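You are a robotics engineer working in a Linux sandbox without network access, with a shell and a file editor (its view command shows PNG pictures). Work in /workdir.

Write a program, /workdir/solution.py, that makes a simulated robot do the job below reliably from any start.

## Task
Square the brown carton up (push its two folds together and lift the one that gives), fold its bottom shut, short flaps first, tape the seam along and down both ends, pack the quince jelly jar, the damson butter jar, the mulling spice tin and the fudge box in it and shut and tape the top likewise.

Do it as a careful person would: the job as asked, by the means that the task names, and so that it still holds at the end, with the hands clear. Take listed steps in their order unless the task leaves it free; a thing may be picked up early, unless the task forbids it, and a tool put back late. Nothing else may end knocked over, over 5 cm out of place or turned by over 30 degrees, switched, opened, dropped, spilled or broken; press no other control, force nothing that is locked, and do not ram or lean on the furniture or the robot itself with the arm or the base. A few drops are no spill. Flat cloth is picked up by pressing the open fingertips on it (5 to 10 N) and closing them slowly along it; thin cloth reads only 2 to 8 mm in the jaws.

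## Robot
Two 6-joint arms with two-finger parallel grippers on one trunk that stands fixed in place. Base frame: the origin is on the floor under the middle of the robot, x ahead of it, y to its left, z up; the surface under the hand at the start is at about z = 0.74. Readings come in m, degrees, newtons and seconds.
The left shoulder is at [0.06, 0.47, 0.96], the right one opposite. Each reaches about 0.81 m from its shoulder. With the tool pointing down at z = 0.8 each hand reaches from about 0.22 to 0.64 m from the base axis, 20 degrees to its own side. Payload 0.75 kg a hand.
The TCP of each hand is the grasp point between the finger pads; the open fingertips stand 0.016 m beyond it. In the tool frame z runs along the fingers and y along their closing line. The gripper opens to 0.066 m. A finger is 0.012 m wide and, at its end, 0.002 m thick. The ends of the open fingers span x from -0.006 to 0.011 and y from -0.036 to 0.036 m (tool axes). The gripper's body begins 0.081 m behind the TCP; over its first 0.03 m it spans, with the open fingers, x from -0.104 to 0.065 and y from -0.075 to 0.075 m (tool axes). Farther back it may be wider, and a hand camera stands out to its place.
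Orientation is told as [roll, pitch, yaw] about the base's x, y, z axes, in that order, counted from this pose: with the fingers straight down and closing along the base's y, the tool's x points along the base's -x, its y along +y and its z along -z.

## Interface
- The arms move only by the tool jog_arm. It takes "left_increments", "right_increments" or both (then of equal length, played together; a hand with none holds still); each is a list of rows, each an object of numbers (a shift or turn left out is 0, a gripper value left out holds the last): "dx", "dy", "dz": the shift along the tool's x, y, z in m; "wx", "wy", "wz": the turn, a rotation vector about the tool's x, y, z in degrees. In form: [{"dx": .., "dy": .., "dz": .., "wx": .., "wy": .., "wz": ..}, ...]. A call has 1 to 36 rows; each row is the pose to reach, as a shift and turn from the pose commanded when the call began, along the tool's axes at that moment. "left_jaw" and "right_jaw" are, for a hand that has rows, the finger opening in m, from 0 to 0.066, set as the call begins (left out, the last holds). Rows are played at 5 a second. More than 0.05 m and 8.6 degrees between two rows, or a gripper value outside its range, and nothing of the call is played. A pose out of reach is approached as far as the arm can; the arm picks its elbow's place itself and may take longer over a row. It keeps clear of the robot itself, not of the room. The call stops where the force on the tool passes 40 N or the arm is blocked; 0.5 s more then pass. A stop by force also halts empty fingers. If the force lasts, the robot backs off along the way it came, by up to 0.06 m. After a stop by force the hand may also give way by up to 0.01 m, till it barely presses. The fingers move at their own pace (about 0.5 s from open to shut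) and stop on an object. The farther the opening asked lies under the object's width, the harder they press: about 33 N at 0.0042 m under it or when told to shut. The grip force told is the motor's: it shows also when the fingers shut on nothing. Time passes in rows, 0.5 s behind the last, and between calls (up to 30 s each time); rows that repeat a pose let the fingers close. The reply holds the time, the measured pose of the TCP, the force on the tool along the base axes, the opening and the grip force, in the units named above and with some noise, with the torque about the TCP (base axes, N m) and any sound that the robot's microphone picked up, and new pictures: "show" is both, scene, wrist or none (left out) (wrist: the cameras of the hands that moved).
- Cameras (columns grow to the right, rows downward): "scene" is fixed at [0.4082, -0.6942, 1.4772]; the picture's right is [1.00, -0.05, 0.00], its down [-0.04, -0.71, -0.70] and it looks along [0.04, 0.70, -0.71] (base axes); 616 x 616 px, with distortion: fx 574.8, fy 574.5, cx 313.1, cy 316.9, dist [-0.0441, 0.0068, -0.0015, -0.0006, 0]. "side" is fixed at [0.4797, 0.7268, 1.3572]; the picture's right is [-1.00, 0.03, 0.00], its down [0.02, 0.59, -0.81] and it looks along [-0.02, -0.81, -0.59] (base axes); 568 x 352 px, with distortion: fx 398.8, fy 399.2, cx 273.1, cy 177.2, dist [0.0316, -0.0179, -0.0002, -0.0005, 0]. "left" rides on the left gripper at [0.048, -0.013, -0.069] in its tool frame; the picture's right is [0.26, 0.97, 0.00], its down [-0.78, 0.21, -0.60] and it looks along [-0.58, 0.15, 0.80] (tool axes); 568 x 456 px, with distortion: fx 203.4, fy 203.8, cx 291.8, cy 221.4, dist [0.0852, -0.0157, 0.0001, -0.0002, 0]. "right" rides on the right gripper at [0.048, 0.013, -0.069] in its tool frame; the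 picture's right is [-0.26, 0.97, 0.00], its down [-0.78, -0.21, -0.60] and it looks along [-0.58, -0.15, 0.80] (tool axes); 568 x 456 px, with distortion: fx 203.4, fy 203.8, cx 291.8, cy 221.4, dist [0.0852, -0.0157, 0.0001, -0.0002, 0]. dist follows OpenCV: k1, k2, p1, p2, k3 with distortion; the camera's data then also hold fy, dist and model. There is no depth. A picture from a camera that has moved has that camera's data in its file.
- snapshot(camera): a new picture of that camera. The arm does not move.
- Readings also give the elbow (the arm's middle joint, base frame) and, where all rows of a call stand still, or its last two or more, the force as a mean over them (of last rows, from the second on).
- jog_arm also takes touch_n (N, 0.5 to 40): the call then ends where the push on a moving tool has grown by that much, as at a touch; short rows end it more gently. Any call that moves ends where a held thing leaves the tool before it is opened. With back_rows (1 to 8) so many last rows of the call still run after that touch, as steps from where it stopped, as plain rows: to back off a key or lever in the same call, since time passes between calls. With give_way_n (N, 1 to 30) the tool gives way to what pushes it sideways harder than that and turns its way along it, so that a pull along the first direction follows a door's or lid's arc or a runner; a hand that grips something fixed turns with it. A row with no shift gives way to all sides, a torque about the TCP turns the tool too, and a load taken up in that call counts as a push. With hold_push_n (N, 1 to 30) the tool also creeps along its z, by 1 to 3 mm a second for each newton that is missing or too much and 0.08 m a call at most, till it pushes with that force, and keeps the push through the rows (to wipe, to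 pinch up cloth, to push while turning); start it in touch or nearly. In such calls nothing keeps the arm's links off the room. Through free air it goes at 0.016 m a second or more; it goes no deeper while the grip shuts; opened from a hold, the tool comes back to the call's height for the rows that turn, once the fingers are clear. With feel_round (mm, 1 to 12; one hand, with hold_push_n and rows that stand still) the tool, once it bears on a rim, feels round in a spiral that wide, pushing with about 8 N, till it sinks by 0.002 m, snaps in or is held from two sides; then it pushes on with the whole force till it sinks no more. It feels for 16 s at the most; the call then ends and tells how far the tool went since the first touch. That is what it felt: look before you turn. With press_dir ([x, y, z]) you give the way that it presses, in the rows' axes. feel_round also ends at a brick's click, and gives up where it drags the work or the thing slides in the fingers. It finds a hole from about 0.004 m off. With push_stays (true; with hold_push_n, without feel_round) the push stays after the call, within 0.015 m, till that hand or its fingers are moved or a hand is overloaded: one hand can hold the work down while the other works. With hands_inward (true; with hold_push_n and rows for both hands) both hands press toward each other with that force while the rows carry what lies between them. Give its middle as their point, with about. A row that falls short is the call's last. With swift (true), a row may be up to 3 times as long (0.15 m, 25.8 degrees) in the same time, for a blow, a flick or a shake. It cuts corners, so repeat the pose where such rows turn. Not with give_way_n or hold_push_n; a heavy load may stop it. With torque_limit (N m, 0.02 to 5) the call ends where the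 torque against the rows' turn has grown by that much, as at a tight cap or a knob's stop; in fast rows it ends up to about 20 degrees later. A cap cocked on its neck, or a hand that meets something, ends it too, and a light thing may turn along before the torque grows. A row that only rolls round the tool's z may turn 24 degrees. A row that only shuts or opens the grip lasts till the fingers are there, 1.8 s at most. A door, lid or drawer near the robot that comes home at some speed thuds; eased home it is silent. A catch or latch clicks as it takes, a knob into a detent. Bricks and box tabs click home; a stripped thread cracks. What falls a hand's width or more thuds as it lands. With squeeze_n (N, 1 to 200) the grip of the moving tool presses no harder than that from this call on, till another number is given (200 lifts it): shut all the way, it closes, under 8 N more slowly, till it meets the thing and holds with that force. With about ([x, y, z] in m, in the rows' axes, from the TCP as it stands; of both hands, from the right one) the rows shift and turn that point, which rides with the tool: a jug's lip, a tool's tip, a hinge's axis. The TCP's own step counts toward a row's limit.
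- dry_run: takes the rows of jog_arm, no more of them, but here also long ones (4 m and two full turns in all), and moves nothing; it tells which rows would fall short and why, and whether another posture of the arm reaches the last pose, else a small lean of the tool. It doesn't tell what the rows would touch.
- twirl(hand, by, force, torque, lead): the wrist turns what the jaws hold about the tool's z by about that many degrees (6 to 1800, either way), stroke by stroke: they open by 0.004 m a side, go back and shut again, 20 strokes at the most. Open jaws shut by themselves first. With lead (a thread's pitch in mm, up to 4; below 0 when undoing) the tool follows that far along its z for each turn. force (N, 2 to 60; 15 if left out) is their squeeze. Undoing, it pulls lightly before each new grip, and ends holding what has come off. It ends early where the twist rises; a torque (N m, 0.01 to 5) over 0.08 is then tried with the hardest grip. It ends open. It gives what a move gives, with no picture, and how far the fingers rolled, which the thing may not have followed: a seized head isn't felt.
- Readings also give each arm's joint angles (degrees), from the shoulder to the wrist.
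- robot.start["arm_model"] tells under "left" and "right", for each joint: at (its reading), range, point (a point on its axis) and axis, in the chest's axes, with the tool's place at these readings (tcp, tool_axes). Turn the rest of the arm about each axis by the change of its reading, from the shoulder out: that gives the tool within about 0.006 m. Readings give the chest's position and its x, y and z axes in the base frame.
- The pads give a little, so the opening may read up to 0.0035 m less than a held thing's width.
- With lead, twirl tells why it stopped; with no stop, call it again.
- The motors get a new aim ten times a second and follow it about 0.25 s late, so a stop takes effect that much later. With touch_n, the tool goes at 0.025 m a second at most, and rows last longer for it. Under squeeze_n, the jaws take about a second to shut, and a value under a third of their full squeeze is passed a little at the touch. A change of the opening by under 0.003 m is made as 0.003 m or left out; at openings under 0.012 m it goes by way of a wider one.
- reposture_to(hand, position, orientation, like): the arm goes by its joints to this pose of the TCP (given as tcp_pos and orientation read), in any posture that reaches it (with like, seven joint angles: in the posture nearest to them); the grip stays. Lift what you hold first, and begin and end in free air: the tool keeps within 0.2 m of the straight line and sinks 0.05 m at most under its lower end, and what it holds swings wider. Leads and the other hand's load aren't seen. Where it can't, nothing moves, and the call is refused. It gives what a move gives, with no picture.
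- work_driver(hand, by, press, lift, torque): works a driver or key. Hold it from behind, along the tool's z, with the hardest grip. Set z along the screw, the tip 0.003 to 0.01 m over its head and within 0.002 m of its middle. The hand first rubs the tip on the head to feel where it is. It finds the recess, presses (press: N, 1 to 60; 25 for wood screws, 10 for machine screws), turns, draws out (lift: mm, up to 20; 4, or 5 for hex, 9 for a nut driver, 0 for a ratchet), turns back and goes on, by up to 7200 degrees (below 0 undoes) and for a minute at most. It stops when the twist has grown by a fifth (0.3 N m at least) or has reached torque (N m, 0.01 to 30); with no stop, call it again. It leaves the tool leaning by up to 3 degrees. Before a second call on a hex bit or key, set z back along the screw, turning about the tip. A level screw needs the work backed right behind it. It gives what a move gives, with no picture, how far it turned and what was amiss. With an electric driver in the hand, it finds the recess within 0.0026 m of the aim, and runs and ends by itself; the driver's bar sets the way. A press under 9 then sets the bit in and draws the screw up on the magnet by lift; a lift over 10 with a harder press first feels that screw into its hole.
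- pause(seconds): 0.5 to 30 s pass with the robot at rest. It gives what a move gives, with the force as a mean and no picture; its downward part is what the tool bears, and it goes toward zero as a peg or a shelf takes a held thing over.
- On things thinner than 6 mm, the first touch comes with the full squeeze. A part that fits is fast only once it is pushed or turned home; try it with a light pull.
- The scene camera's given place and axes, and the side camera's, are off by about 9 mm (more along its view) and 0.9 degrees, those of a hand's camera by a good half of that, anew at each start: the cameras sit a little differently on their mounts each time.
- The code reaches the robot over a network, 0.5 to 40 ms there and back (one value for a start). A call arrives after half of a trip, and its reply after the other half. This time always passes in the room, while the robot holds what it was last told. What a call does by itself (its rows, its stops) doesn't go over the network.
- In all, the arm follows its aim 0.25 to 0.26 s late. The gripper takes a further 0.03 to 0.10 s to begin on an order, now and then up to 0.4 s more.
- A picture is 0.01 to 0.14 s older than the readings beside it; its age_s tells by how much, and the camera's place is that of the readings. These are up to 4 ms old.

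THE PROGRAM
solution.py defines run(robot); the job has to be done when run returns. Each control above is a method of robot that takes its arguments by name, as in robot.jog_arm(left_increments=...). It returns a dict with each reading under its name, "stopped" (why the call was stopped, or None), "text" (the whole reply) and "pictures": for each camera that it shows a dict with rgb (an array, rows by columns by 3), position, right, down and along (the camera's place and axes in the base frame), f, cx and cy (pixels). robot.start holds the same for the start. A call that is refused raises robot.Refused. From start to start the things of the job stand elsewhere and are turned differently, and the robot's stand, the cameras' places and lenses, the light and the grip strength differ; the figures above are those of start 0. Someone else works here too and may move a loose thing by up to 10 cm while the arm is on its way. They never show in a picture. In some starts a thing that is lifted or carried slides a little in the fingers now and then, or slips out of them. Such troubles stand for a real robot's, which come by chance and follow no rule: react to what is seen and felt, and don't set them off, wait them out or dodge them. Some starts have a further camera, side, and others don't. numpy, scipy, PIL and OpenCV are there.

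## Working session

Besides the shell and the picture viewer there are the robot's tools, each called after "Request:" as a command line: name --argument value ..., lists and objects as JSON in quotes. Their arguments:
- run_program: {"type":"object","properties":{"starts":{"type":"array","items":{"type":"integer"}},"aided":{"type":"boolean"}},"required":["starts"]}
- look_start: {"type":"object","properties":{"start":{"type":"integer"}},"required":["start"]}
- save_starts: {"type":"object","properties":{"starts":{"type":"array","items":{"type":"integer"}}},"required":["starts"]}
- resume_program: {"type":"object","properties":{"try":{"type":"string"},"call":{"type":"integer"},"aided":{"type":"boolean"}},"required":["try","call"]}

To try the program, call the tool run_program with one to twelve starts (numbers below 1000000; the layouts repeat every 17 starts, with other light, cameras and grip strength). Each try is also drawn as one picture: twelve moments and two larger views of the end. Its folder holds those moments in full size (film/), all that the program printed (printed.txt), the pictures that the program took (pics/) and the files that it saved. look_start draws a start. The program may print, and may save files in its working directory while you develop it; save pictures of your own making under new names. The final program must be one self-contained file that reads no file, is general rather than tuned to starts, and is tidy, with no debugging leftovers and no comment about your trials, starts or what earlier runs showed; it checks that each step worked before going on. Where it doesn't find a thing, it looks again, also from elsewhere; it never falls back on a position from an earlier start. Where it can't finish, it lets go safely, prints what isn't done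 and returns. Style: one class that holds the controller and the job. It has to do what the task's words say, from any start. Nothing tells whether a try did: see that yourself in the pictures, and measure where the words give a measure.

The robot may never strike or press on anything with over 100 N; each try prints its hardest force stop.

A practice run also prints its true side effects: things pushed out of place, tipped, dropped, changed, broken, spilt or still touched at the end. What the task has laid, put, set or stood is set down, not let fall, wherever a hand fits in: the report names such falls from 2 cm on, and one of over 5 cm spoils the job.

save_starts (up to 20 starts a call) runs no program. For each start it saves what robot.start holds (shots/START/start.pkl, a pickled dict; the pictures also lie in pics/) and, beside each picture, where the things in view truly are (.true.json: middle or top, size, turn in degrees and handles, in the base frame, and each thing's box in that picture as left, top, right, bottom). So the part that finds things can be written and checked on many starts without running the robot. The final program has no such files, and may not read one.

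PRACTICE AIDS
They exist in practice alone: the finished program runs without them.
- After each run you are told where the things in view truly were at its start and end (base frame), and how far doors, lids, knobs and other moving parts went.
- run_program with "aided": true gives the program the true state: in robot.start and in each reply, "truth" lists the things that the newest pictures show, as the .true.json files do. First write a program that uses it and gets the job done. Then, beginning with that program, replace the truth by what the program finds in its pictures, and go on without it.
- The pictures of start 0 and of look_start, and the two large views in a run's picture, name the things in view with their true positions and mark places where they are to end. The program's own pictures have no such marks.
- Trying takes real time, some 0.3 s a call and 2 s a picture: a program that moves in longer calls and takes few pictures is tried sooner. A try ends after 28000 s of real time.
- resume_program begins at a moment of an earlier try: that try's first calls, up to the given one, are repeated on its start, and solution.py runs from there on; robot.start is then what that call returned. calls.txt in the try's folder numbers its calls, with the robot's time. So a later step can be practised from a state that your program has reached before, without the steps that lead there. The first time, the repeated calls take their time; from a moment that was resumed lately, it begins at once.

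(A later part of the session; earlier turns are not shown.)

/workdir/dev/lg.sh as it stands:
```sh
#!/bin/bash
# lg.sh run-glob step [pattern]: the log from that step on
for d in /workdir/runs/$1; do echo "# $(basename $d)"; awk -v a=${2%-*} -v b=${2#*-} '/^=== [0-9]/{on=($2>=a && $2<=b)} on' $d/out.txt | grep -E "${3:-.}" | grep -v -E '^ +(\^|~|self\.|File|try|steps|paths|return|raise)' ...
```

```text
truly, at the start (base frame, m): brown carton middle [0.37, -0.19, 0.742], turned -90.0 degrees; quince jelly jar middle [0.354, 0.142, 0.784], turned 107.0 degrees; brown carton inside top [0.325, -0.19, 0.818], turned -90.0 degrees; damson butter jar middle [0.336, 0.23, 0.784], turned 107.0 degrees; mulling spice tin middle [0.452, 0.161, 0.773], turned 93.0 degrees; fudge box middle [0.434, 0.25, 0.766], turned 104.0 degrees; brown carton left bottom flap middle [0.285, -0.155, 0.748], turned to 0.0 degrees (shut 90.0, open 0.0); brown carton left wall middle [0.37, -0.155, 0.748], turned to 2.0 degrees (shut 90.0, open 0.0); brown carton front bottom flap middle [0.281, -0.19, 0.742], turned to 0.0 degrees (shut 90.0, open 0.0); brown carton left top flap middle [0.455, -0.155, 0.748], turned to 0.0 degrees (shut 90.0, open 0.0); brown carton front top flap middle [0.459, -0.19, 0.742], turned to 0.0 degrees (shut 90.0, open 0.0); brown carton back wall middle [0.37, -0.34, 0.751], turned to 178.0 degrees (shut 90.0, open 0.0); brown carton back bottom flap middle [0.281, -0.34, 0.751], turned to 0.0 degrees (shut 90.0, open 0.0); preserves board middle [0.394, 0.196, 0.744], turned 101.0 degrees; brown carton back top flap middle [0.459, -0.34, 0.751], turned to 0.0 degrees (shut 90.0, open 0.0); brown carton right bottom flap middle [0.285, -0.375, 0.744], turned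 to -0.0 degrees (shut 90.0, open 0.0)
truly, at the end (base frame, m): brown carton middle [0.348, -0.211, 0.792], turned 146.0 degrees; brown carton right top flap middle [0.328, -0.103, 0.839], turned to 90.0 degrees (shut 90.0, open 0.0); brown carton front top flap middle [0.369, -0.179, 0.843], turned to 90.3 degrees (shut 90.0, open 0.0); brown carton back top flap middle [0.408, -0.112, 0.843], turned to 90.3 degrees (shut 90.0, open 0.0); brown carton right wall middle [0.296, -0.083, 0.792], turned to 87.7 degrees (shut 90.0, open 0.0); brown carton left top flap middle [0.449, -0.188, 0.839], turned to 90.0 degrees (shut 90.0, open 0.0); brown carton back wall middle [0.429, -0.08, 0.792], turned to 92.3 degrees (shut 90.0, open 0.0); brown carton right bottom flap middle [0.328, -0.103, 0.745], turned to 89.7 degrees (shut 90.0, open 0.0); brown carton left wall middle [0.481, -0.208, 0.792], turned to 87.7 degrees (shut 90.0, open 0.0); preserves board middle [0.394, 0.196, 0.744], turned 101.0 degrees; red tape gun middle [0.417, -0.606, 0.769], turned -8.0 degrees
truly, parts that move: brown carton left bottom flap turns from 90 (shut) to 0 (open) degrees: 0 at the start, 0 to 107.9 on the way, 89.7 at the end; brown carton left wall turns from 90 (shut) to 0 (open) degrees: 2 at the start, 2 to 135 on the way, 87.7 at the end; brown carton front bottom flap turns from 90 (shut) to 0 (open) degrees: 0 at the start, -4.7 to 90.3 on the way, 90 at the end; brown carton left top flap turns from 90 (shut) to 0 (open) degrees: 0 at the start, -2.1 to 104.7 on the way, 90 at the end; brown carton front top flap turns from 90 (shut) to 0 (open) degrees: 0 at the start, -112.2 to 90.3 on the way, 90.3 at the end; brown carton back wall turns from 90 (shut) to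 0 (open) degrees: 178 at the start, 45 to 178 on the way, 92.3 at the end; brown carton back bottom flap turns from 90 (shut) to 0 (open) degrees: 0 at the start, -1.5 to 90.3 on the way, 90 at the end; brown carton back top flap turns from 90 (shut) to 0 (open) degrees: 0 at the start, -111.6 to 90.3 on the way, 90.3 at the end

start 404: the program ran to its end; ended at 649 s after 514 calls; force stops 0; side effects: none; picture: runs/074_start404/film.png
truly, at the start (base frame, m): brown carton middle [0.37, -0.24, 0.742], turned -90.0 degrees; quince jelly jar middle [0.508, 0.187, 0.784], turned -89.0 degrees; brown carton inside top [0.325, -0.24, 0.818], turned -90.0 degrees; damson butter jar middle [0.5, 0.097, 0.784], turned -89.0 degrees; mulling spice tin middle [0.409, 0.196, 0.773], turned -103.0 degrees; fudge box middle [0.401, 0.106, 0.766], turned -92.0 degrees; brown carton left wall middle [0.37, -0.205, 0.748], turned to 2.0 degrees (shut 90.0, open 0.0); brown carton left top flap middle [0.455, -0.205, 0.748], turned to 0.0 degrees (shut 90.0, open 0.0); brown carton front top flap middle [0.459, -0.24, 0.742], turned to 0.0 degrees (shut 90.0, open 0.0); brown carton left bottom flap middle [0.285, -0.205, 0.748], turned to 0.0 degrees (shut 90.0, open 0.0); preserves board middle [0.454, 0.147, 0.744], turned -95.0 degrees; brown carton front bottom flap middle [0.281, -0.24, 0.742], turned to 0.0 degrees (shut 90.0, open 0.0); carton leaflet middle [0.636, -0.181, 0.873], turned -89.0 degrees; brown carton back wall middle [0.37, -0.39, 0.751], turned to 178.0 degrees (shut 90.0, open 0.0); brown carton back top flap middle [0.459, -0.39, 0.751], turned to 0.0 degrees (shut 90.0, open 0.0); brown carton back bottom flap middle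 [0.281, -0.39, 0.751], turned to 0.0 degrees (shut 90.0, open 0.0)
truly, at the end (base frame, m): brown carton middle [0.346, -0.221, 0.792], turned 148.0 degrees; brown carton right top flap middle [0.324, -0.114, 0.839], turned to 90.0 degrees (shut 90.0, open 0.0); brown carton front top flap middle [0.367, -0.189, 0.843], turned to 89.9 degrees (shut 90.0, open 0.0); brown carton back top flap middle [0.403, -0.12, 0.843], turned to 90.3 degrees (shut 90.0, open 0.0); brown carton right wall middle [0.291, -0.095, 0.792], turned to 87.8 degrees (shut 90.0, open 0.0); brown carton left top flap middle [0.447, -0.195, 0.839], turned to 90.0 degrees (shut 90.0, open 0.0); brown carton back wall middle [0.424, -0.088, 0.792], turned to 92.2 degrees (shut 90.0, open 0.0); brown carton right bottom flap middle [0.324, -0.114, 0.745], turned to 89.7 degrees (shut 90.0, open 0.0); brown carton left wall middle [0.48, -0.214, 0.792], turned to 87.8 degrees (shut 90.0, open 0.0); brown carton front bottom flap middle [0.367, -0.189, 0.742], turned to 90.0 degrees (shut 90.0, open 0.0); preserves board middle [0.454, 0.147, 0.744], turned -95.0 degrees; carton leaflet middle [0.636, -0.181, 0.873], turned -89.0 degrees
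truly, parts that move: brown carton left wall turns from 90 (shut) to 0 (open) degrees: 2 at the start, 2 to 135 on the way, 87.8 at the end; brown carton left top flap turns from 90 (shut) to 0 (open) degrees: 0 at the start, -3.2 to 105.9 on the way, 90 at the end; brown carton front top flap turns from 90 (shut) to 0 (open) degrees: 0 at the start, -112.8 to 90.3 on the way, 89.9 at the end; brown carton left bottom flap turns from 90 (shut) to 0 (open) degrees: 0 at the start, 0 to 107.7 on the way, 89.7 at the end; brown carton front bottom flap turns from 90 (shut) to 0 (open) degrees: 0 at the start, -6.1 to 90.3 on the way, 90 at the end; brown carton back wall turns from 90 (shut) to 0 (open) degrees: 178 at the start, 45 to 178 on the way, 92.2 at the end; brown carton back top flap turns from 90 (shut) to 0 (open) degrees: 0 at the start, -108.9 to 90.3 on the way, 90.3 at the end; brown carton back bottom flap turns from 90 (shut) to 0 (open) degrees: 0 at the start, -1.5 to 90.3 on the way, 90 at the end
Trying again, as the tape gun slipped out of the fingers

start 405: the program ran to its end; ended at 649 s after 527 calls; force stops 0; side effects: none; picture: runs/074_start405/film.png
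truly, at the start (base frame, m): brown carton middle [0.47, -0.14, 0.742], turned -90.0 degrees; quince jelly jar middle [0.399, 0.205, 0.784], turned 94.0 degrees; brown carton inside top [0.425, -0.14, 0.818], turned -90.0 degrees; damson butter jar middle [0.402, 0.295, 0.784], turned 94.0 degrees; mulling spice tin middle [0.499, 0.203, 0.773], turned 80.0 degrees; fudge box middle [0.502, 0.293, 0.766], turned 91.0 degrees; brown carton left bottom flap middle [0.385, -0.105, 0.748], turned to 0.0 degrees (shut 90.0, open 0.0); brown carton front bottom flap middle [0.381, -0.14, 0.742], turned to 0.0 degrees (shut 90.0, open 0.0); brown carton left wall middle [0.47, -0.105, 0.748], turned to 2.0 degrees (shut 90.0, open 0.0); brown carton back bottom flap middle [0.381, -0.29, 0.751], turned to 0.0 degrees (shut 90.0, open 0.0); brown carton left top flap middle [0.555, -0.105, 0.748], turned to 0.0 degrees (shut 90.0, open 0.0); brown carton back wall middle [0.47, -0.29, 0.751], turned to 178.0 degrees (shut 90.0, open 0.0); brown carton front top flap middle [0.559, -0.14, 0.742], turned to 0.0 degrees (shut 90.0, open 0.0); brown carton right bottom flap middle [0.385, -0.325, 0.744], turned to -0.0 degrees (shut 90.0, open 0.0); preserves board middle [0.45, 0.249, 0.744], turned 88.0 degrees; brown carton right wall middle [0.47, -0.325, 0.744], turned to 2.0 degrees (shut 90.0, open 0.0)
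truly, at the end (base frame, m): brown carton middle [0.358, -0.186, 0.793], turned 147.0 degrees; brown carton right top flap middle [0.336, -0.079, 0.839], turned to 90.0 degrees (shut 90.0, open 0.0); brown carton front top flap middle [0.378, -0.154, 0.843], turned to 89.7 degrees (shut 90.0, open 0.0); brown carton back top flap middle [0.417, -0.086, 0.843], turned to 90.3 degrees (shut 90.0, open 0.0); brown carton right wall middle [0.304, -0.059, 0.792], turned to 88.2 degrees (shut 90.0, open 0.0); brown carton left top flap middle [0.459, -0.161, 0.839], turned to 90.0 degrees (shut 90.0, open 0.0); brown carton back wall middle [0.438, -0.054, 0.792], turned to 91.8 degrees (shut 90.0, open 0.0); brown carton left wall middle [0.491, -0.181, 0.792], turned to 88.2 degrees (shut 90.0, open 0.0); preserves board middle [0.45, 0.249, 0.744], turned 88.0 degrees
truly, parts that move: brown carton left bottom flap turns from 90 (shut) to 0 (open) degrees: 0 at the start, 0 to 104.1 on the way, 89.7 at the end; brown carton front bottom flap turns from 90 (shut) to 0 (open) degrees: 0 at the start, -5 to 90.3 on the way, 89.9 at the end; brown carton left wall turns from 90 (shut) to 0 (open) degrees: 2 at the start, 2 to 135 on the way, 88.2 at the end; brown carton back bottom flap turns from 90 (shut) to 0 (open) degrees: 0 at the start, -22.8 to 90.3 on the way, 90 at the end; brown carton left top flap turns from 90 (shut) to 0 (open) degrees: 0 at the start, -1.8 to 104.4 on the way, 90 at the end; brown carton back wall turns from 90 (shut) to 0 (open) degrees: 178 at the start, 45 to 178 on the way, 91.8 at the end; brown carton front top flap turns from 90 (shut) to 0 (open) degrees: 0 at the start, -112.3 to 90.3 on the way, 89.7 at the end; brown carton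 right bottom flap turns from 90 (shut) to 0 (open) degrees: -0 at the start, -0 to 106.2 on the way, 89.7 at the end
Trying again, as a short flap is in the way
Trying again, as the quince jar slipped out of the fingers

start 406: the program ran to its end; ended at 564 s after 487 calls; force stops 0; side effects: none; picture: runs/074_start406/film.png
truly, at the start (base frame, m): brown carton middle [0.37, -0.09, 0.742], turned -90.0 degrees; quince jelly jar middle [0.442, 0.271, 0.784], turned 91.0 degrees; brown carton inside top [0.325, -0.09, 0.818], turned -90.0 degrees; damson butter jar middle [0.45, 0.36, 0.784], turned 91.0 degrees; mulling spice tin middle [0.542, 0.262, 0.773], turned 77.0 degrees; fudge box middle [0.55, 0.351, 0.766], turned 88.0 degrees; brown carton left wall middle [0.37, -0.055, 0.748], turned to 2.0 degrees (shut 90.0, open 0.0); brown carton left bottom flap middle [0.285, -0.055, 0.748], turned to 0.0 degrees (shut 90.0, open 0.0); brown carton front bottom flap middle [0.281, -0.09, 0.742], turned to 0.0 degrees (shut 90.0, open 0.0); brown carton left top flap middle [0.455, -0.055, 0.748], turned to 0.0 degrees (shut 90.0, open 0.0); brown carton front top flap middle [0.459, -0.09, 0.742], turned to 0.0 degrees (shut 90.0, open 0.0); brown carton back wall middle [0.37, -0.24, 0.751], turned to 178.0 degrees (shut 90.0, open 0.0); brown carton back bottom flap middle [0.281, -0.24, 0.751], turned to 0.0 degrees (shut 90.0, open 0.0); brown carton back top flap middle [0.459, -0.24, 0.751], turned to 0.0 degrees (shut 90.0, open 0.0); brown carton right wall middle [0.37, -0.275, 0.744], turned to 2.0 degrees (shut 90.0, open 0.0); brown carton right bottom flap middle [0.285, -0.275, 0.744], turned to -0.0 degrees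 (shut 90.0, open 0.0)
truly, at the end (base frame, m): brown carton middle [0.344, -0.217, 0.792], turned 146.0 degrees; brown carton right top flap middle [0.325, -0.109, 0.839], turned to 90.0 degrees (shut 90.0, open 0.0); brown carton front top flap middle [0.366, -0.185, 0.843], turned to 90.3 degrees (shut 90.0, open 0.0); brown carton back top flap middle [0.404, -0.118, 0.843], turned to 90.3 degrees (shut 90.0, open 0.0); brown carton right wall middle [0.292, -0.089, 0.792], turned to 87.7 degrees (shut 90.0, open 0.0); brown carton left top flap middle [0.445, -0.194, 0.839], turned to 90.0 degrees (shut 90.0, open 0.0); brown carton back wall middle [0.426, -0.087, 0.792], turned to 92.3 degrees (shut 90.0, open 0.0); brown carton right bottom flap middle [0.325, -0.109, 0.745], turned to 89.7 degrees (shut 90.0, open 0.0); brown carton left wall middle [0.478, -0.214, 0.792], turned to 87.7 degrees (shut 90.0, open 0.0); red tape gun middle [0.463, -0.503, 0.769], turned -17.0 degrees
truly, parts that move: brown carton left wall turns from 90 (shut) to 0 (open) degrees: 2 at the start, 2 to 135 on the way, 87.7 at the end; brown carton left bottom flap turns from 90 (shut) to 0 (open) degrees: 0 at the start, 0 to 106.8 on the way, 89.7 at the end; brown carton front bottom flap turns from 90 (shut) to 0 (open) degrees: 0 at the start, -6.2 to 90.3 on the way, 90 at the end; brown carton left top flap turns from 90 (shut) to 0 (open) degrees: 0 at the start, -2.3 to 101 on the way, 90 at the end; brown carton front top flap turns from 90 (shut) to 0 (open) degrees: 0 at the start, -110 to 90.3 on the way, 90.3 at the end; brown carton back wall turns from 90 (shut) to 0 (open) degrees: 178 at the start, 45 to 178 on the way, 92.3 at the end; brown carton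 back bottom flap turns from 90 (shut) to 0 (open) degrees: 0 at the start, -1.5 to 90.3 on the way, 90 at the end; brown carton back top flap turns from 90 (shut) to 0 (open) degrees: 0 at the start, -109.5 to 90.3 on the way, 90.3 at the end

start 407: the program ran to its end; ended at 687 s after 556 calls; force stops 0; side effects: none; picture: runs/074_start407/film.png
truly, at the start (base frame, m): brown carton middle [0.37, -0.19, 0.742], turned -90.0 degrees; quince jelly jar middle [0.45, 0.175, 0.784], turned -84.0 degrees; brown carton inside top [0.325, -0.19, 0.818], turned -90.0 degrees; damson butter jar middle [0.45, 0.085, 0.784], turned -84.0 degrees; mulling spice tin middle [0.35, 0.175, 0.773], turned -98.0 degrees; fudge box middle [0.35, 0.085, 0.766], turned -87.0 degrees; brown carton back wall middle [0.37, -0.34, 0.751], turned to 178.0 degrees (shut 90.0, open 0.0); brown carton left wall middle [0.37, -0.155, 0.748], turned to 2.0 degrees (shut 90.0, open 0.0); brown carton back top flap middle [0.459, -0.34, 0.751], turned to 0.0 degrees (shut 90.0, open 0.0); brown carton front top flap middle [0.459, -0.19, 0.742], turned to 0.0 degrees (shut 90.0, open 0.0); brown carton left top flap middle [0.455, -0.155, 0.748], turned to 0.0 degrees (shut 90.0, open 0.0); brown carton back bottom flap middle [0.281, -0.34, 0.751], turned to 0.0 degrees (shut 90.0, open 0.0); brown carton front bottom flap middle [0.281, -0.19, 0.742], turned to 0.0 degrees (shut 90.0, open 0.0); brown carton left bottom flap middle [0.285, -0.155, 0.748], turned to 0.0 degrees (shut 90.0, open 0.0); preserves board middle [0.4, 0.13, 0.744], turned -90.0 degrees; carton leaflet middle [0.692, -0.17, 0.873], turned -81.0 degrees
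truly, at the end (base frame, m): brown carton middle [0.347, -0.212, 0.792], turned 146.0 degrees; brown carton right top flap middle [0.327, -0.105, 0.839], turned to 90.0 degrees (shut 90.0, open 0.0); brown carton front top flap middle [0.368, -0.18, 0.843], turned to 89.5 degrees (shut 90.0, open 0.0); brown carton back top flap middle [0.407, -0.113, 0.843], turned to 90.3 degrees (shut 90.0, open 0.0); brown carton right wall middle [0.294, -0.085, 0.792], turned to 87.8 degrees (shut 90.0, open 0.0); brown carton left top flap middle [0.448, -0.189, 0.839], turned to 90.0 degrees (shut 90.0, open 0.0); brown carton back wall middle [0.428, -0.081, 0.792], turned to 92.2 degrees (shut 90.0, open 0.0); brown carton left wall middle [0.48, -0.209, 0.792], turned to 87.8 degrees (shut 90.0, open 0.0); preserves board middle [0.4, 0.13, 0.744], turned -90.0 degrees
truly, parts that move: brown carton back wall turns from 90 (shut) to 0 (open) degrees: 178 at the start, 45 to 178 on the way, 92.2 at the end; brown carton left wall turns from 90 (shut) to 0 (open) degrees: 2 at the start, 2 to 135 on the way, 87.8 at the end; brown carton back top flap turns from 90 (shut) to 0 (open) degrees: 0 at the start, -111.5 to 90.3 on the way, 90.3 at the end; brown carton front top flap turns from 90 (shut) to 0 (open) degrees: 0 at the start, -110.6 to 90.3 on the way, 89.5 at the end; brown carton left top flap turns from 90 (shut) to 0 (open) degrees: 0 at the start, -1.9 to 104.8 on the way, 90 at the end; brown carton back bottom flap turns from 90 (shut) to 0 (open) degrees: 0 at the start, -0.7 to 90.3 on the way, 90 at the end; brown carton front bottom flap turns from 90 (shut) to 0 (open) degrees: 0 at the start, -5.4 to 90.3 on the way, 90 at the end; brown carton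 left bottom flap turns from 90 (shut) to 0 (open) degrees: 0 at the start, 0 to 107.1 on the way, 89.7 at the end
Trying again, as the tape did not take on the far wall
Trying again, as the tape did not take on the far wall

start 408: the program ran to its end; ended at 616 s after 489 calls; force stops 0; side effects: none; picture: runs/074_start408/film.png
truly, at the start (base frame, m): quince jelly jar middle [0.616, 0.315, 0.784], turned -86.0 degrees; brown carton inside top [0.425, -0.14, 0.818], turned -90.0 degrees; damson butter jar middle [0.614, 0.225, 0.784], turned -86.0 degrees; mulling spice tin middle [0.516, 0.318, 0.773], turned -100.0 degrees; fudge box middle [0.514, 0.228, 0.766], turned -89.0 degrees; brown carton left bottom flap middle [0.385, -0.105, 0.748], turned to 0.0 degrees (shut 90.0, open 0.0); brown carton front bottom flap middle [0.381, -0.14, 0.742], turned to 0.0 degrees (shut 90.0, open 0.0); brown carton left wall middle [0.47, -0.105, 0.748], turned to 2.0 degrees (shut 90.0, open 0.0); brown carton back bottom flap middle [0.381, -0.29, 0.751], turned to 0.0 degrees (shut 90.0, open 0.0); brown carton back wall middle [0.47, -0.29, 0.751], turned to 178.0 degrees (shut 90.0, open 0.0); brown carton right bottom flap middle [0.385, -0.325, 0.744], turned to -0.0 degrees (shut 90.0, open 0.0); brown carton left top flap middle [0.555, -0.105, 0.748], turned to 0.0 degrees (shut 90.0, open 0.0); brown carton front top flap middle [0.559, -0.14, 0.742], turned to 0.0 degrees (shut 90.0, open 0.0); brown carton right wall middle [0.47, -0.325, 0.744], turned to 2.0 degrees (shut 90.0, open 0.0); brown carton back top flap middle [0.559, -0.29, 0.751], turned to 0.0 degrees (shut 90.0, open 0.0); brown carton right top flap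 middle [0.555, -0.325, 0.744], turned to -0.0 degrees (shut 90.0, open 0.0)
truly, at the end (base frame, m): brown carton middle [0.356, -0.191, 0.792], turned 146.0 degrees; brown carton right top flap middle [0.337, -0.083, 0.839], turned to 90.0 degrees (shut 90.0, open 0.0); brown carton front top flap middle [0.378, -0.16, 0.843], turned to 90.2 degrees (shut 90.0, open 0.0); brown carton back top flap middle [0.417, -0.093, 0.843], turned to 90.3 degrees (shut 90.0, open 0.0); brown carton right wall middle [0.305, -0.063, 0.792], turned to 87.6 degrees (shut 90.0, open 0.0); brown carton left top flap middle [0.457, -0.169, 0.839], turned to 90.0 degrees (shut 90.0, open 0.0); brown carton back wall middle [0.438, -0.061, 0.792], turned to 92.4 degrees (shut 90.0, open 0.0); brown carton right bottom flap middle [0.337, -0.083, 0.745], turned to 89.7 degrees (shut 90.0, open 0.0); brown carton left wall middle [0.49, -0.189, 0.792], turned to 87.6 degrees (shut 90.0, open 0.0)
truly, parts that move: brown carton left bottom flap turns from 90 (shut) to 0 (open) degrees: 0 at the start, 0 to 104.6 on the way, 89.7 at the end; brown carton front bottom flap turns from 90 (shut) to 0 (open) degrees: 0 at the start, -5.7 to 90.3 on the way, 89.7 at the end; brown carton left wall turns from 90 (shut) to 0 (open) degrees: 2 at the start, 2 to 135 on the way, 87.6 at the end; brown carton back bottom flap turns from 90 (shut) to 0 (open) degrees: 0 at the start, -0.5 to 90.3 on the way, 89.9 at the end; brown carton back wall turns from 90 (shut) to 0 (open) degrees: 178 at the start, 45 to 178 on the way, 92.4 at the end; brown carton right bottom flap turns from 90 (shut) to 0 (open) degrees: -0 at the start, -0 to 109.2 on the way, 89.7 at the end; brown carton left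 top flap turns from 90 (shut) to 0 (open) degrees: 0 at the start, -1.4 to 101.5 on the way, 90 at the end; brown carton front top flap turns from 90 (shut) to 0 (open) degrees: 0 at the start, -112 to 90.3 on the way, 90.2 at the end

start 409: the program ran to its end; ended at 559 s after 453 calls; force stops 0; side effects: none; picture: runs/074_start409/film.png
truly, at the start (base frame, m): brown carton middle [0.42, -0.14, 0.742], turned -90.0 degrees; quince jelly jar middle [0.458, 0.311, 0.784], turned -83.0 degrees; brown carton inside top [0.375, -0.14, 0.818], turned -90.0 degrees; damson butter jar middle [0.459, 0.221, 0.784], turned -83.0 degrees; mulling spice tin middle [0.358, 0.31, 0.773], turned -97.0 degrees; fudge box middle [0.359, 0.22, 0.766], turned -86.0 degrees; preserves board middle [0.409, 0.265, 0.744], turned -89.0 degrees; brown carton left bottom flap middle [0.335, -0.105, 0.748], turned to 0.0 degrees (shut 90.0, open 0.0); brown carton front bottom flap middle [0.331, -0.14, 0.742], turned to 0.0 degrees (shut 90.0, open 0.0); brown carton left wall middle [0.42, -0.105, 0.748], turned to 2.0 degrees (shut 90.0, open 0.0); brown carton back bottom flap middle [0.331, -0.29, 0.751], turned to 0.0 degrees (shut 90.0, open 0.0); brown carton left top flap middle [0.505, -0.105, 0.748], turned to 0.0 degrees (shut 90.0, open 0.0); brown carton back wall middle [0.42, -0.29, 0.751], turned to 178.0 degrees (shut 90.0, open 0.0); brown carton right bottom flap middle [0.335, -0.325, 0.744], turned to -0.0 degrees (shut 90.0, open 0.0); brown carton front top flap middle [0.509, -0.14, 0.742], turned to 0.0 degrees (shut 90.0, open 0.0); brown carton right wall middle [0.42, -0.325, 0.744], turned to 2.0 degrees (shut 90.0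, open 0.0)
truly, at the end (base frame, m): brown carton middle [0.342, -0.221, 0.792], turned 147.0 degrees; brown carton right top flap middle [0.32, -0.114, 0.839], turned to 90.0 degrees (shut 90.0, open 0.0); brown carton front top flap middle [0.363, -0.188, 0.843], turned to 90.2 degrees (shut 90.0, open 0.0); brown carton back top flap middle [0.401, -0.121, 0.843], turned to 90.3 degrees (shut 90.0, open 0.0); brown carton right wall middle [0.288, -0.094, 0.792], turned to 88.2 degrees (shut 90.0, open 0.0); brown carton left top flap middle [0.443, -0.196, 0.839], turned to 90.0 degrees (shut 90.0, open 0.0); brown carton back wall middle [0.421, -0.089, 0.792], turned to 91.8 degrees (shut 90.0, open 0.0); brown carton right bottom flap middle [0.32, -0.114, 0.745], turned to 89.7 degrees (shut 90.0, open 0.0); brown carton left wall middle [0.476, -0.215, 0.792], turned to 88.2 degrees (shut 90.0, open 0.0); preserves board middle [0.409, 0.265, 0.744], turned -90.0 degrees; red tape gun middle [0.482, -0.577, 0.769], turned 21.0 degrees
truly, parts that move: brown carton left bottom flap turns from 90 (shut) to 0 (open) degrees: 0 at the start, 0 to 103.1 on the way, 89.7 at the end; brown carton front bottom flap turns from 90 (shut) to 0 (open) degrees: 0 at the start, -6.3 to 90.3 on the way, 90 at the end; brown carton left wall turns from 90 (shut) to 0 (open) degrees: 2 at the start, 2 to 135 on the way, 88.2 at the end; brown carton back bottom flap turns from 90 (shut) to 0 (open) degrees: 0 at the start, -1.5 to 90.3 on the way, 90 at the end; brown carton left top flap turns from 90 (shut) to 0 (open) degrees: 0 at the start, -1.8 to 104.5 on the way, 90 at the end; brown carton back wall turns from 90 (shut) to 0 (open) degrees: 178 at the start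, 45 to 178 on the way, 91.8 at the end; brown carton right bottom flap turns from 90 (shut) to 0 (open) degrees: -0 at the start, -0 to 110.8 on the way, 89.7 at the end; brown carton front top flap turns from 90 (shut) to 0 (open) degrees: 0 at the start, -112.7 to 90.3 on the way, 90.2 at the end

start 410: the program ran to its end; ended at 159 s after 146 calls; force stops 3, the hardest at 40 N; side effects: none; picture: runs/074_start410/film.png
truly, at the start (base frame, m): brown carton middle [0.47, -0.19, 0.742], turned -90.0 degrees; quince jelly jar middle [0.487, 0.152, 0.784], turned 154.0 degrees; brown carton inside top [0.425, -0.19, 0.818], turned -90.0 degrees; damson butter jar middle [0.41, 0.199, 0.784], turned 154.0 degrees; mulling spice tin middle [0.54, 0.237, 0.773], turned 140.0 degrees; fudge box middle [0.463, 0.284, 0.766], turned 151.0 degrees; preserves board middle [0.475, 0.218, 0.744], turned 148.0 degrees; brown carton left bottom flap middle [0.385, -0.155, 0.748], turned to 0.0 degrees (shut 90.0, open 0.0); brown carton front bottom flap middle [0.381, -0.19, 0.742], turned to 0.0 degrees (shut 90.0, open 0.0); brown carton left wall middle [0.47, -0.155, 0.748], turned to 2.0 degrees (shut 90.0, open 0.0); brown carton back bottom flap middle [0.381, -0.34, 0.751], turned to 0.0 degrees (shut 90.0, open 0.0); brown carton right bottom flap middle [0.385, -0.375, 0.744], turned to -0.0 degrees (shut 90.0, open 0.0); brown carton left top flap middle [0.555, -0.155, 0.748], turned to 0.0 degrees (shut 90.0, open 0.0); brown carton back wall middle [0.47, -0.34, 0.751], turned to 178.0 degrees (shut 90.0, open 0.0); brown carton front top flap middle [0.559, -0.19, 0.742], turned to 0.0 degrees (shut 90.0, open 0.0)
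truly, at the end (base frame, m): brown carton middle [0.469, -0.081, 0.742], turned -100.0 degrees; quince jelly jar middle [0.491, 0.15, 0.784], turned 159.0 degrees; brown carton inside top [0.426, -0.073, 0.819], turned -100.0 degrees; damson butter jar middle [0.412, 0.199, 0.784], turned 154.0 degrees; mulling spice tin middle [0.541, 0.237, 0.773], turned 140.0 degrees; fudge box middle [0.464, 0.284, 0.766], turned 151.0 degrees; brown carton back bottom flap middle [0.355, -0.212, 0.751], turned to -0.2 degrees (shut 90.0, open 0.0); brown carton right bottom flap middle [0.353, -0.248, 0.744], turned to -0.1 degrees (shut 90.0, open 0.0); brown carton back wall middle [0.443, -0.228, 0.751], turned to 178.0 degrees (shut 90.0, open 0.0); brown carton right wall middle [0.436, -0.263, 0.744], turned to 2.0 degrees (shut 90.0, open 0.0); brown carton left bottom flap middle [0.392, -0.031, 0.748], turned to 0.4 degrees (shut 90.0, open 0.0); brown carton left wall middle [0.476, -0.046, 0.748], turned to 2.0 degrees (shut 90.0, open 0.0); preserves board middle [0.476, 0.218, 0.744], turned 148.0 degrees; brown carton front bottom flap middle [0.382, -0.065, 0.742], turned to -0.0 degrees (shut 90.0, open 0.0); brown carton left top flap middle [0.559, -0.061, 0.748], turned to 0.2 degrees (shut 90.0, open 0.0); brown carton right top flap middle [0.52, -0.278, 0.744], turned to -0.0 degrees (shut 90.0, open 0.0)
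truly, parts that move: brown carton left bottom flap turns from 90 (shut) to 0 (open) degrees: 0 at the start, 0 to 0.4 on the way, 0.4 at the end; brown carton front bottom flap turns from 90 (shut) to 0 (open) degrees: 0 at the start, 0 to 0 on the way, -0 at the end; brown carton left wall turns from 90 (shut) to 0 (open) degrees: 2 at the start, 2 to 2.1 on the way, 2 at the end; brown carton back bottom flap turns from 90 (shut) to 0 (open) degrees: 0 at the start, -0.2 to 0 on the way, -0.2 at the end; brown carton right bottom flap turns from 90 (shut) to 0 (open) degrees: -0 at the start, -0.1 to -0 on the way, -0.1 at the end; brown carton left top flap turns from 90 (shut) to 0 (open) degrees: 0 at the start, 0 to 0.2 on the way, 0.2 at the end; brown carton back wall turns from 90 (shut) to 0 (open) degrees: 178 at the start, 178 to 178 on the way, 178 at the end; brown carton front top flap turns from 90 (shut) to 0 (open) degrees: 0 at the start, 0 to 0.1 on the way, 0.1 at the end
Trying again, as the left arm was blocked
Trying again, as the left arm was blocked
Trying again, as the left arm was blocked

start 411: the program ran to its end; ended at 654 s after 540 calls; force stops 0; side effects: none; picture: runs/074_start411/film.png
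truly, at the start (base frame, m): brown carton middle [0.37, -0.19, 0.742], turned -90.0 degrees; quince jelly jar middle [0.373, 0.185, 0.784], turned 82.0 degrees; brown carton inside top [0.325, -0.19, 0.818], turned -90.0 degrees; damson butter jar middle [0.395, 0.272, 0.784], turned 82.0 degrees; mulling spice tin middle [0.47, 0.161, 0.773], turned 68.0 degrees; fudge box middle [0.492, 0.248, 0.766], turned 79.0 degrees; brown carton left wall middle [0.37, -0.155, 0.748], turned to 2.0 degrees (shut 90.0, open 0.0); brown carton left top flap middle [0.455, -0.155, 0.748], turned to 0.0 degrees (shut 90.0, open 0.0); brown carton front top flap middle [0.459, -0.19, 0.742], turned to 0.0 degrees (shut 90.0, open 0.0); brown carton left bottom flap middle [0.285, -0.155, 0.748], turned to 0.0 degrees (shut 90.0, open 0.0); brown carton front bottom flap middle [0.281, -0.19, 0.742], turned to 0.0 degrees (shut 90.0, open 0.0); brown carton back wall middle [0.37, -0.34, 0.751], turned to 178.0 degrees (shut 90.0, open 0.0); brown carton back top flap middle [0.459, -0.34, 0.751], turned to 0.0 degrees (shut 90.0, open 0.0); brown carton back bottom flap middle [0.281, -0.34, 0.751], turned to 0.0 degrees (shut 90.0, open 0.0); brown carton right wall middle [0.37, -0.375, 0.744], turned to 2.0 degrees (shut 90.0, open 0.0); brown carton right top flap middle [0.455, -0.375, 0.744], turned to -0.0 degrees (shut 90.0, open 0.0)
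truly, at the end (base frame, m): brown carton middle [0.349, -0.218, 0.792], turned 146.0 degrees; brown carton right top flap middle [0.33, -0.111, 0.839], turned to 90.0 degrees (shut 90.0, open 0.0); brown carton front top flap middle [0.37, -0.186, 0.843], turned to 90.3 degrees (shut 90.0, open 0.0); brown carton back top flap middle [0.41, -0.12, 0.843], turned to 90.3 degrees (shut 90.0, open 0.0); brown carton right wall middle [0.297, -0.091, 0.792], turned to 88.3 degrees (shut 90.0, open 0.0); brown carton left top flap middle [0.451, -0.195, 0.839], turned to 90.0 degrees (shut 90.0, open 0.0); brown carton back wall middle [0.431, -0.088, 0.792], turned to 91.7 degrees (shut 90.0, open 0.0); brown carton right bottom flap middle [0.33, -0.111, 0.745], turned to 89.7 degrees (shut 90.0, open 0.0); brown carton left wall middle [0.483, -0.216, 0.792], turned to 88.3 degrees (shut 90.0, open 0.0); brown carton front bottom flap middle [0.37, -0.186, 0.742], turned to 90.0 degrees (shut 90.0, open 0.0); preserves board middle [0.432, 0.216, 0.744], turned 76.0 degrees
truly, parts that move: brown carton left wall turns from 90 (shut) to 0 (open) degrees: 2 at the start, 2 to 135 on the way, 88.3 at the end; brown carton left top flap turns from 90 (shut) to 0 (open) degrees: 0 at the start, -2.2 to 105.4 on the way, 90 at the end; brown carton front top flap turns from 90 (shut) to 0 (open) degrees: 0 at the start, -109.4 to 90.3 on the way, 90.3 at the end; brown carton left bottom flap turns from 90 (shut) to 0 (open) degrees: 0 at the start, 0 to 106.2 on the way, 89.7 at the end; brown carton front bottom flap turns from 90 (shut) to 0 (open) degrees: 0 at the start, -4.4 to 90.3 on the way, 90 at the end; brown carton back wall turns from 90 (shut) to 0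 (open) degrees: 178 at the start, 45 to 178 on the way, 91.7 at the end; brown carton back top flap turns from 90 (shut) to 0 (open) degrees: 0 at the start, -109.1 to 90.3 on the way, 90.3 at the end; brown carton back bottom flap turns from 90 (shut) to 0 (open) degrees: 0 at the start, -19.2 to 90.3 on the way, 90 at the end
Trying again, as the left arm was blocked
```

```bash
cd /workdir/runs; for r in 074_start*; do echo "== $r: $(awk '/^=== [0-9]/{s=$2} /LOST|BAD|RETRY|Error|=== END|=== FAI/{print s": "substr($0,1,110)}' $r/out.txt | tr -s ' ' | tr '\n' ';')"; done; cd ../dev; W=190 ./lg.sh "074_start410" 0-1 | head -64
```

```text
== 074_start400: 18: === END 628.6;
== 074_start401: 16: RETRY the tape did not take on the near wall;18: === END 680.3;
== 074_start402: 5: RETRY the tape did not take on the far wall;5: RETRY the tape did not take on the far wall;10: RETRY the spice tin is not in the jaws;16: RETRY the tape did not take on the near wall;18: === END 698.5;
== 074_start403: 18: === END 650.8;
== 074_start404: 6: RETRY the tape gun slipped out of the fingers;18: === END 648.6;
== 074_start405: 3: RETRY a short flap is in the way;11: RETRY the quince jar slipped out of the fingers;18: === END 649.3;
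== 074_start406: 18: === END 564.2;
== 074_start407: 16: RETRY the tape did not take on the far wall;16: RETRY the tape did not take on the far wall;18: === END 687.1;
== 074_start408: 18: === END 616.1;
== 074_start409: 2: see#7 ag[22 95 16 -4] 0.5s [ 373 -107] A-22 sk-1 fl[0 0 4 0] ERR[-15 6 0 11][ 0 -1 4 0] BAD;18: === END 559.3;
== 074_start410: 1: RETRY the left arm was blocked;1: RETRY the left arm was blocked;1: RETRY the left arm was blocked;1: === FAILED Traceback (most recent call last):;1: raise RuntimeError('the carton does not open');1: RuntimeError: the carton does not open;
== 074_start411: 3: RETRY the left arm was blocked;18: === END 653.4;
# 074_start410
=== 0 find the things call=0 W=0
[1] survey:1012 C(470,-190,742) y-90 t0 th2 |l e=[-2 0 9] F=[11 -13 6] w=66 |r e=[2 1 1] F=[10 4 5] w=66
 see#0 ag[163 115 48 121] 4.7s [468 -191] A0 sk-87 ERR[-2 -1 0 1]
 see#0 ag[164 83 61 126] 0.8s [468 -189] A-1 sk-87 ERR[-2 1 -1 1]
[8] survey:1022 C(470,-190,742) y-90 t0 th2 |l e=[0 1 1] F=[-11 11 -4] w=66 |r e=[0 -2 -2] F=[-11 3 -4] w=66
 goods#1 fud[465 287]ERR[2 3]5 1.22 spi[541 237]ERR[1 0] 1.13 qui[485 153]ERR[-2 1] 1.43 dam[409 199]ERR[-1 0] 1.55
 refine#2 tap[521 -626]ERR[-1 -6]0 1.45
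=== 1 square the carton up call=13 W=33
[14] centre_carton:1042 C(470,-190,742) y-90 t0 th2 |r e=[2 -1 1] F=[-13 -5 1] w=66
[15] centre_carton:1043 C(470,-190,742) y-90 t0 th2 |r e=[1 -2 0] F=[4 1 5] w=66
[16] centre_carton:1044 C(470,-190,742) y-90 t0 th2 |r e=[1 -1 0] F=[3 0 6] w=66
[17] centre_carton:1044 C(470,-190,742) y-90 t0 th2 |r e=[0 -2 -1] F=[0 -1 4] w=66
[18] centre_carton:1044 C(470,-190,742) y-90 t0 th2 |r e=[1 -1 2] F=[2 -1 8] w=66
[19] centre_carton:1044 C(471,-190,742) y-90 t0 th2 |r e=[1 -1 5] F=[2 -2 12] w=66
[20] centre_carton:1046 C(435,-162,742) y-96 t0 th2 |r e=[10 -1 10] F=[12 2 4] w=66
[21] centre_carton:1047 C(433,-163,742) y-96 t0 th2 |r e=[2 0 -2] F=[0 0 -8] w=66
 see#3 ag[98 102 29 108] 4.6s [431 -162] A-6 sk-87 ERR[-2 1 0 1]
[26] push_folds:1080 C(433,-163,742) y-96 t0 th2 |l e=[0 1 4] F=[-13 14 3] w=0 |r e=[3 0 0] F=[1 1 4] w=0
 see#4 ag[114 33 67 41] 4.3s [432 -163] A-6 sk-88 ERR[-1 0 0 0]
[31] push_folds:1082 C(433,-163,742) y-96 t0 th2 |l e=[3 -1 3] F=[-12 13 6] w=0 |r e=[2 0 2] F=[1 -1 6] w=0
[32] push_folds:1083 C(433,-163,742) y-96 t0 th2 |l e=[5 -4 6] F=[-2 3 5] w=0 |r e=[2 -1 1] F=[1 0 4] w=0
[33] push_folds:1083 C(433,-163,742) y-96 t0 th2 |l e=[4 -3 7] F=[1 0 5] w=0 |r e=[3 -2 2] F=[2 -1 6] w=0
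[34] push_folds:1083 C(433,-163,742) y-96 t0 th2 |l e=[4 -3 7] F=[2 0 5] w=0 |r e=[3 -2 1] F=[2 -1 5] w=0
[35] push_folds:1083 C(433,-163,742) y-96 t0 th2 |l e=[4 -3 6] F=[0 1 5] w=0 |r e=[2 -1 1] F=[-1 0 6] w=0
[36] push_folds:1083 C(433,-163,742) y-96 t0 th2 |l e=[3 -3 5] F=[-6 9 7] w=0 |r e=[2 -1 2] F=[-8 -1 10] w=0
[37] push_folds:1083 C(433,-163,742) y-96 t0 th2 |l e=[4 -3 9] F=[-14 18 14] w=0 |r e=[2 -1 6] F=[-18 0 26] w=0
[38] push_folds:1083 C(433,-163,742) y-96 t0 th2 |l e=[4 -4 13] F=[-8 12 15] w=0
[39] push_folds:1087 C(433,-163,742) y-96 t0 th2 |l e=[1 0 2] F=[-4 5 -5] w=0 |r e=[2 -1 0] F=[-2 0 -6] w=0
[40] push_folds:1088 C(433,-169,742) y-96 t0 th2 |l e=[4 0 5] F=[-14 16 8] w=0 |r e=[4 -2 0] F=[8 -4 -6] w=0
[41] push_folds:1091 C(433,-169,742) y-96 t0 th2 |r e=[2 -2 0] F=[9 -4 -8] w=0
[42] push_folds:1091 C(433,-169,742) y-96 t0 th2 |r e=[2 -7 0] F=[9 -11 -5] w=0
[43] push_folds:1091 C(434,-167,742) y-96 t0 th2 |r e=[4 -12 -1] F=[6 -16 -5] w=0
[44] push_folds:1091 C(436,-165,742) y-96 t0 th2 |r e=[3 -16 -1] F=[4 -19 -6] w=0
[45] push_folds:1091 C(439,-162,742) y-97 t0 th2 |r e=[3 -18 -1] F=[2 -21 -3] w=0
[46] push_folds:1091 C(441,-161,742) y-97 t0 th2 |r e=[4 -22 -1] F=[2 -25 -2] w=0
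[47] push_folds:1091 C(444,-157,742) y-97 t0 th2 |r e=[5 -24 -1] F=[0 -27 2] w=0
[48] push_folds:1104 C(445,-147,762) y-98 t10 th2 |r e=[3 -15 -3] F=[-3 -17 -8] w=0
[49] raise_walls:1142 C(456,-107,785) y-97 t23 th2 |l e=[23 13 11] F=[0 20 6] w=0 |r e=[9 -29 4] F=[-13 -27 6] w=0
[50] raise_walls:1142 C(460,-100,742) y-96 t0 th2 |l e=[0 0 0] F=[6 -7 -1] w=0 |r e=[0 0 0] F=[8 5 2] w=0 STOP stopped in row 4 (left hand): the force on the tool passed its limit at 40 N (t
 RETRY the left arm was blocked
[51] square_up:1061 C(460,-100,742) y-96 t0 th2 |r e=[2 1 6] F=[13 4 -2] w=0
[52] square_up:1062 C(460,-100,742) y-96 t0 th2 |l e=[2 0 12] F=[-1 2 -8] w=0 |r e=[0 -1 5] F=[2 -1 -8] w=0
[55] square_up:1063 C(460,-100,742) y-96 t0 th2 |l e=[-2 4 9] F=[-7 9 -6] w=0 |r e=[-1 0 2] F=[0 -3 0] w=0
 see#5 ag[176 80 126 144] 1.1s [460 -99] A-6 sk-88 ERR[0 1 0 0]
[60] push_folds:1080 C(460,-100,742) y-96 t0 th2 |l e=[-2 0 2] F=[0 -1 5] w=0 |r e=[2 2 0] F=[-9 0 4] w=0
 see#6 ag[123 25 64 45] 4.4s [459 -100] A-6 sk-88 ERR[-1 0 0 0]
[65] push_folds:1082 C(460,-100,742) y-96 t0 th2 |l e=[3 -13 39] F=[-16 9 30] w=0 |r e=[0 -1 1] F=[-3 1 6] w=0 qui[487 145 786]t10
[66] push_folds:1083 C(460,-100,742) y-96 t0 th2 |l e=[4 -16 43] F=[-16 10 30] w=0 |r e=[0 -1 -1] F=[-3 0 5] w=0 qui[487 144 787]t12
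[67] push_folds:1083 C(460,-100,742) y-96 t0 th2 |l e=[4 -19 47] F=[-17 7 32] w=0 |r e=[0 0 -1] F=[-6 0 6] w=0 qui[488 142 787]t14
[68] push_folds:1083 C(460,-100,742) y-96 t0 th2 |r e=[0 0 -1] F=[-8 1 7] w=0 qui[488 142 787]t14
[69] push_folds:1083 C(460,-100,742) y-96 t0 th2 |r e=[0 -1 0] F=[-9 0 6] w=0 qui[488 142 788]t15
[70] push_folds:1083 C(460,-100,742) y-96 t0 th2 |r e=[1 0 1] F=[-12 0 10] w=0 qui[488 142 788]t15
[71] push_folds:1083 C(460,-100,742) y-96 t0 th2 |r e=[1 0 5] F=[-14 -2 21] w=0 qui[488 142 788]t15
[72] push_folds:1087 C(460,-100,742) y-96 t0 th2 |l e=[4 -2 11] F=[-9 8 -1] w=0 |r e=[1 -2 0] F=[0 1 -8] w=0
[73] push_folds:1088 C(460,-100,742) y-96 t0 th2 |l e=[1 1 0] F=[-15 14 4] w=0 |r e=[3 -1 0] F=[2 -2 -4] w=0
[74] push_folds:1091 C(460,-100,742) y-96 t0 th2 |r e=[3 0 0] F=[4 -1 -4] w=0
[75] push_folds:1091 C(461,-99,742) y-96 t0 th2 |r e=[3 0 1] F=[-5 0 -2] w=0
[76] push_folds:1091 C(463,-93,742) y-97 t0 th2 |r e=[3 0 2] F=[-6 -2 2] w=0
[77] push_folds:1098 C(463,-93,742) y-97 t0 th2 |r e=[2 0 0] F=[8 1 -8] w=0
[78] square_up:1062 C(463,-93,742) y-97 t0 th2 |l e=[1 1 -6] F=[-1 1 -8] w=0 |r e=[-1 -1 -2] F=[0 1 -9] w=0
[79] square_up:1063 C(463,-93,742) y-97 t0 th2 |l e=[0 0 -5] F=[14 -12 2] w=0 |r e=[-1 0 -1] F=[2 1 -7] w=0
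 see#7 ag[177 96 134 133] 0.6s [463 -92] A-8 sk-88 ERR[0 1 -1 0]
[84] push_folds:1080 C(463,-93,742) y-97 t0 th2 |l e=[0 -1 1] F=[-14 10 3] w=0 |r e=[3 -1 1] F=[-10 1 6] w=0
```

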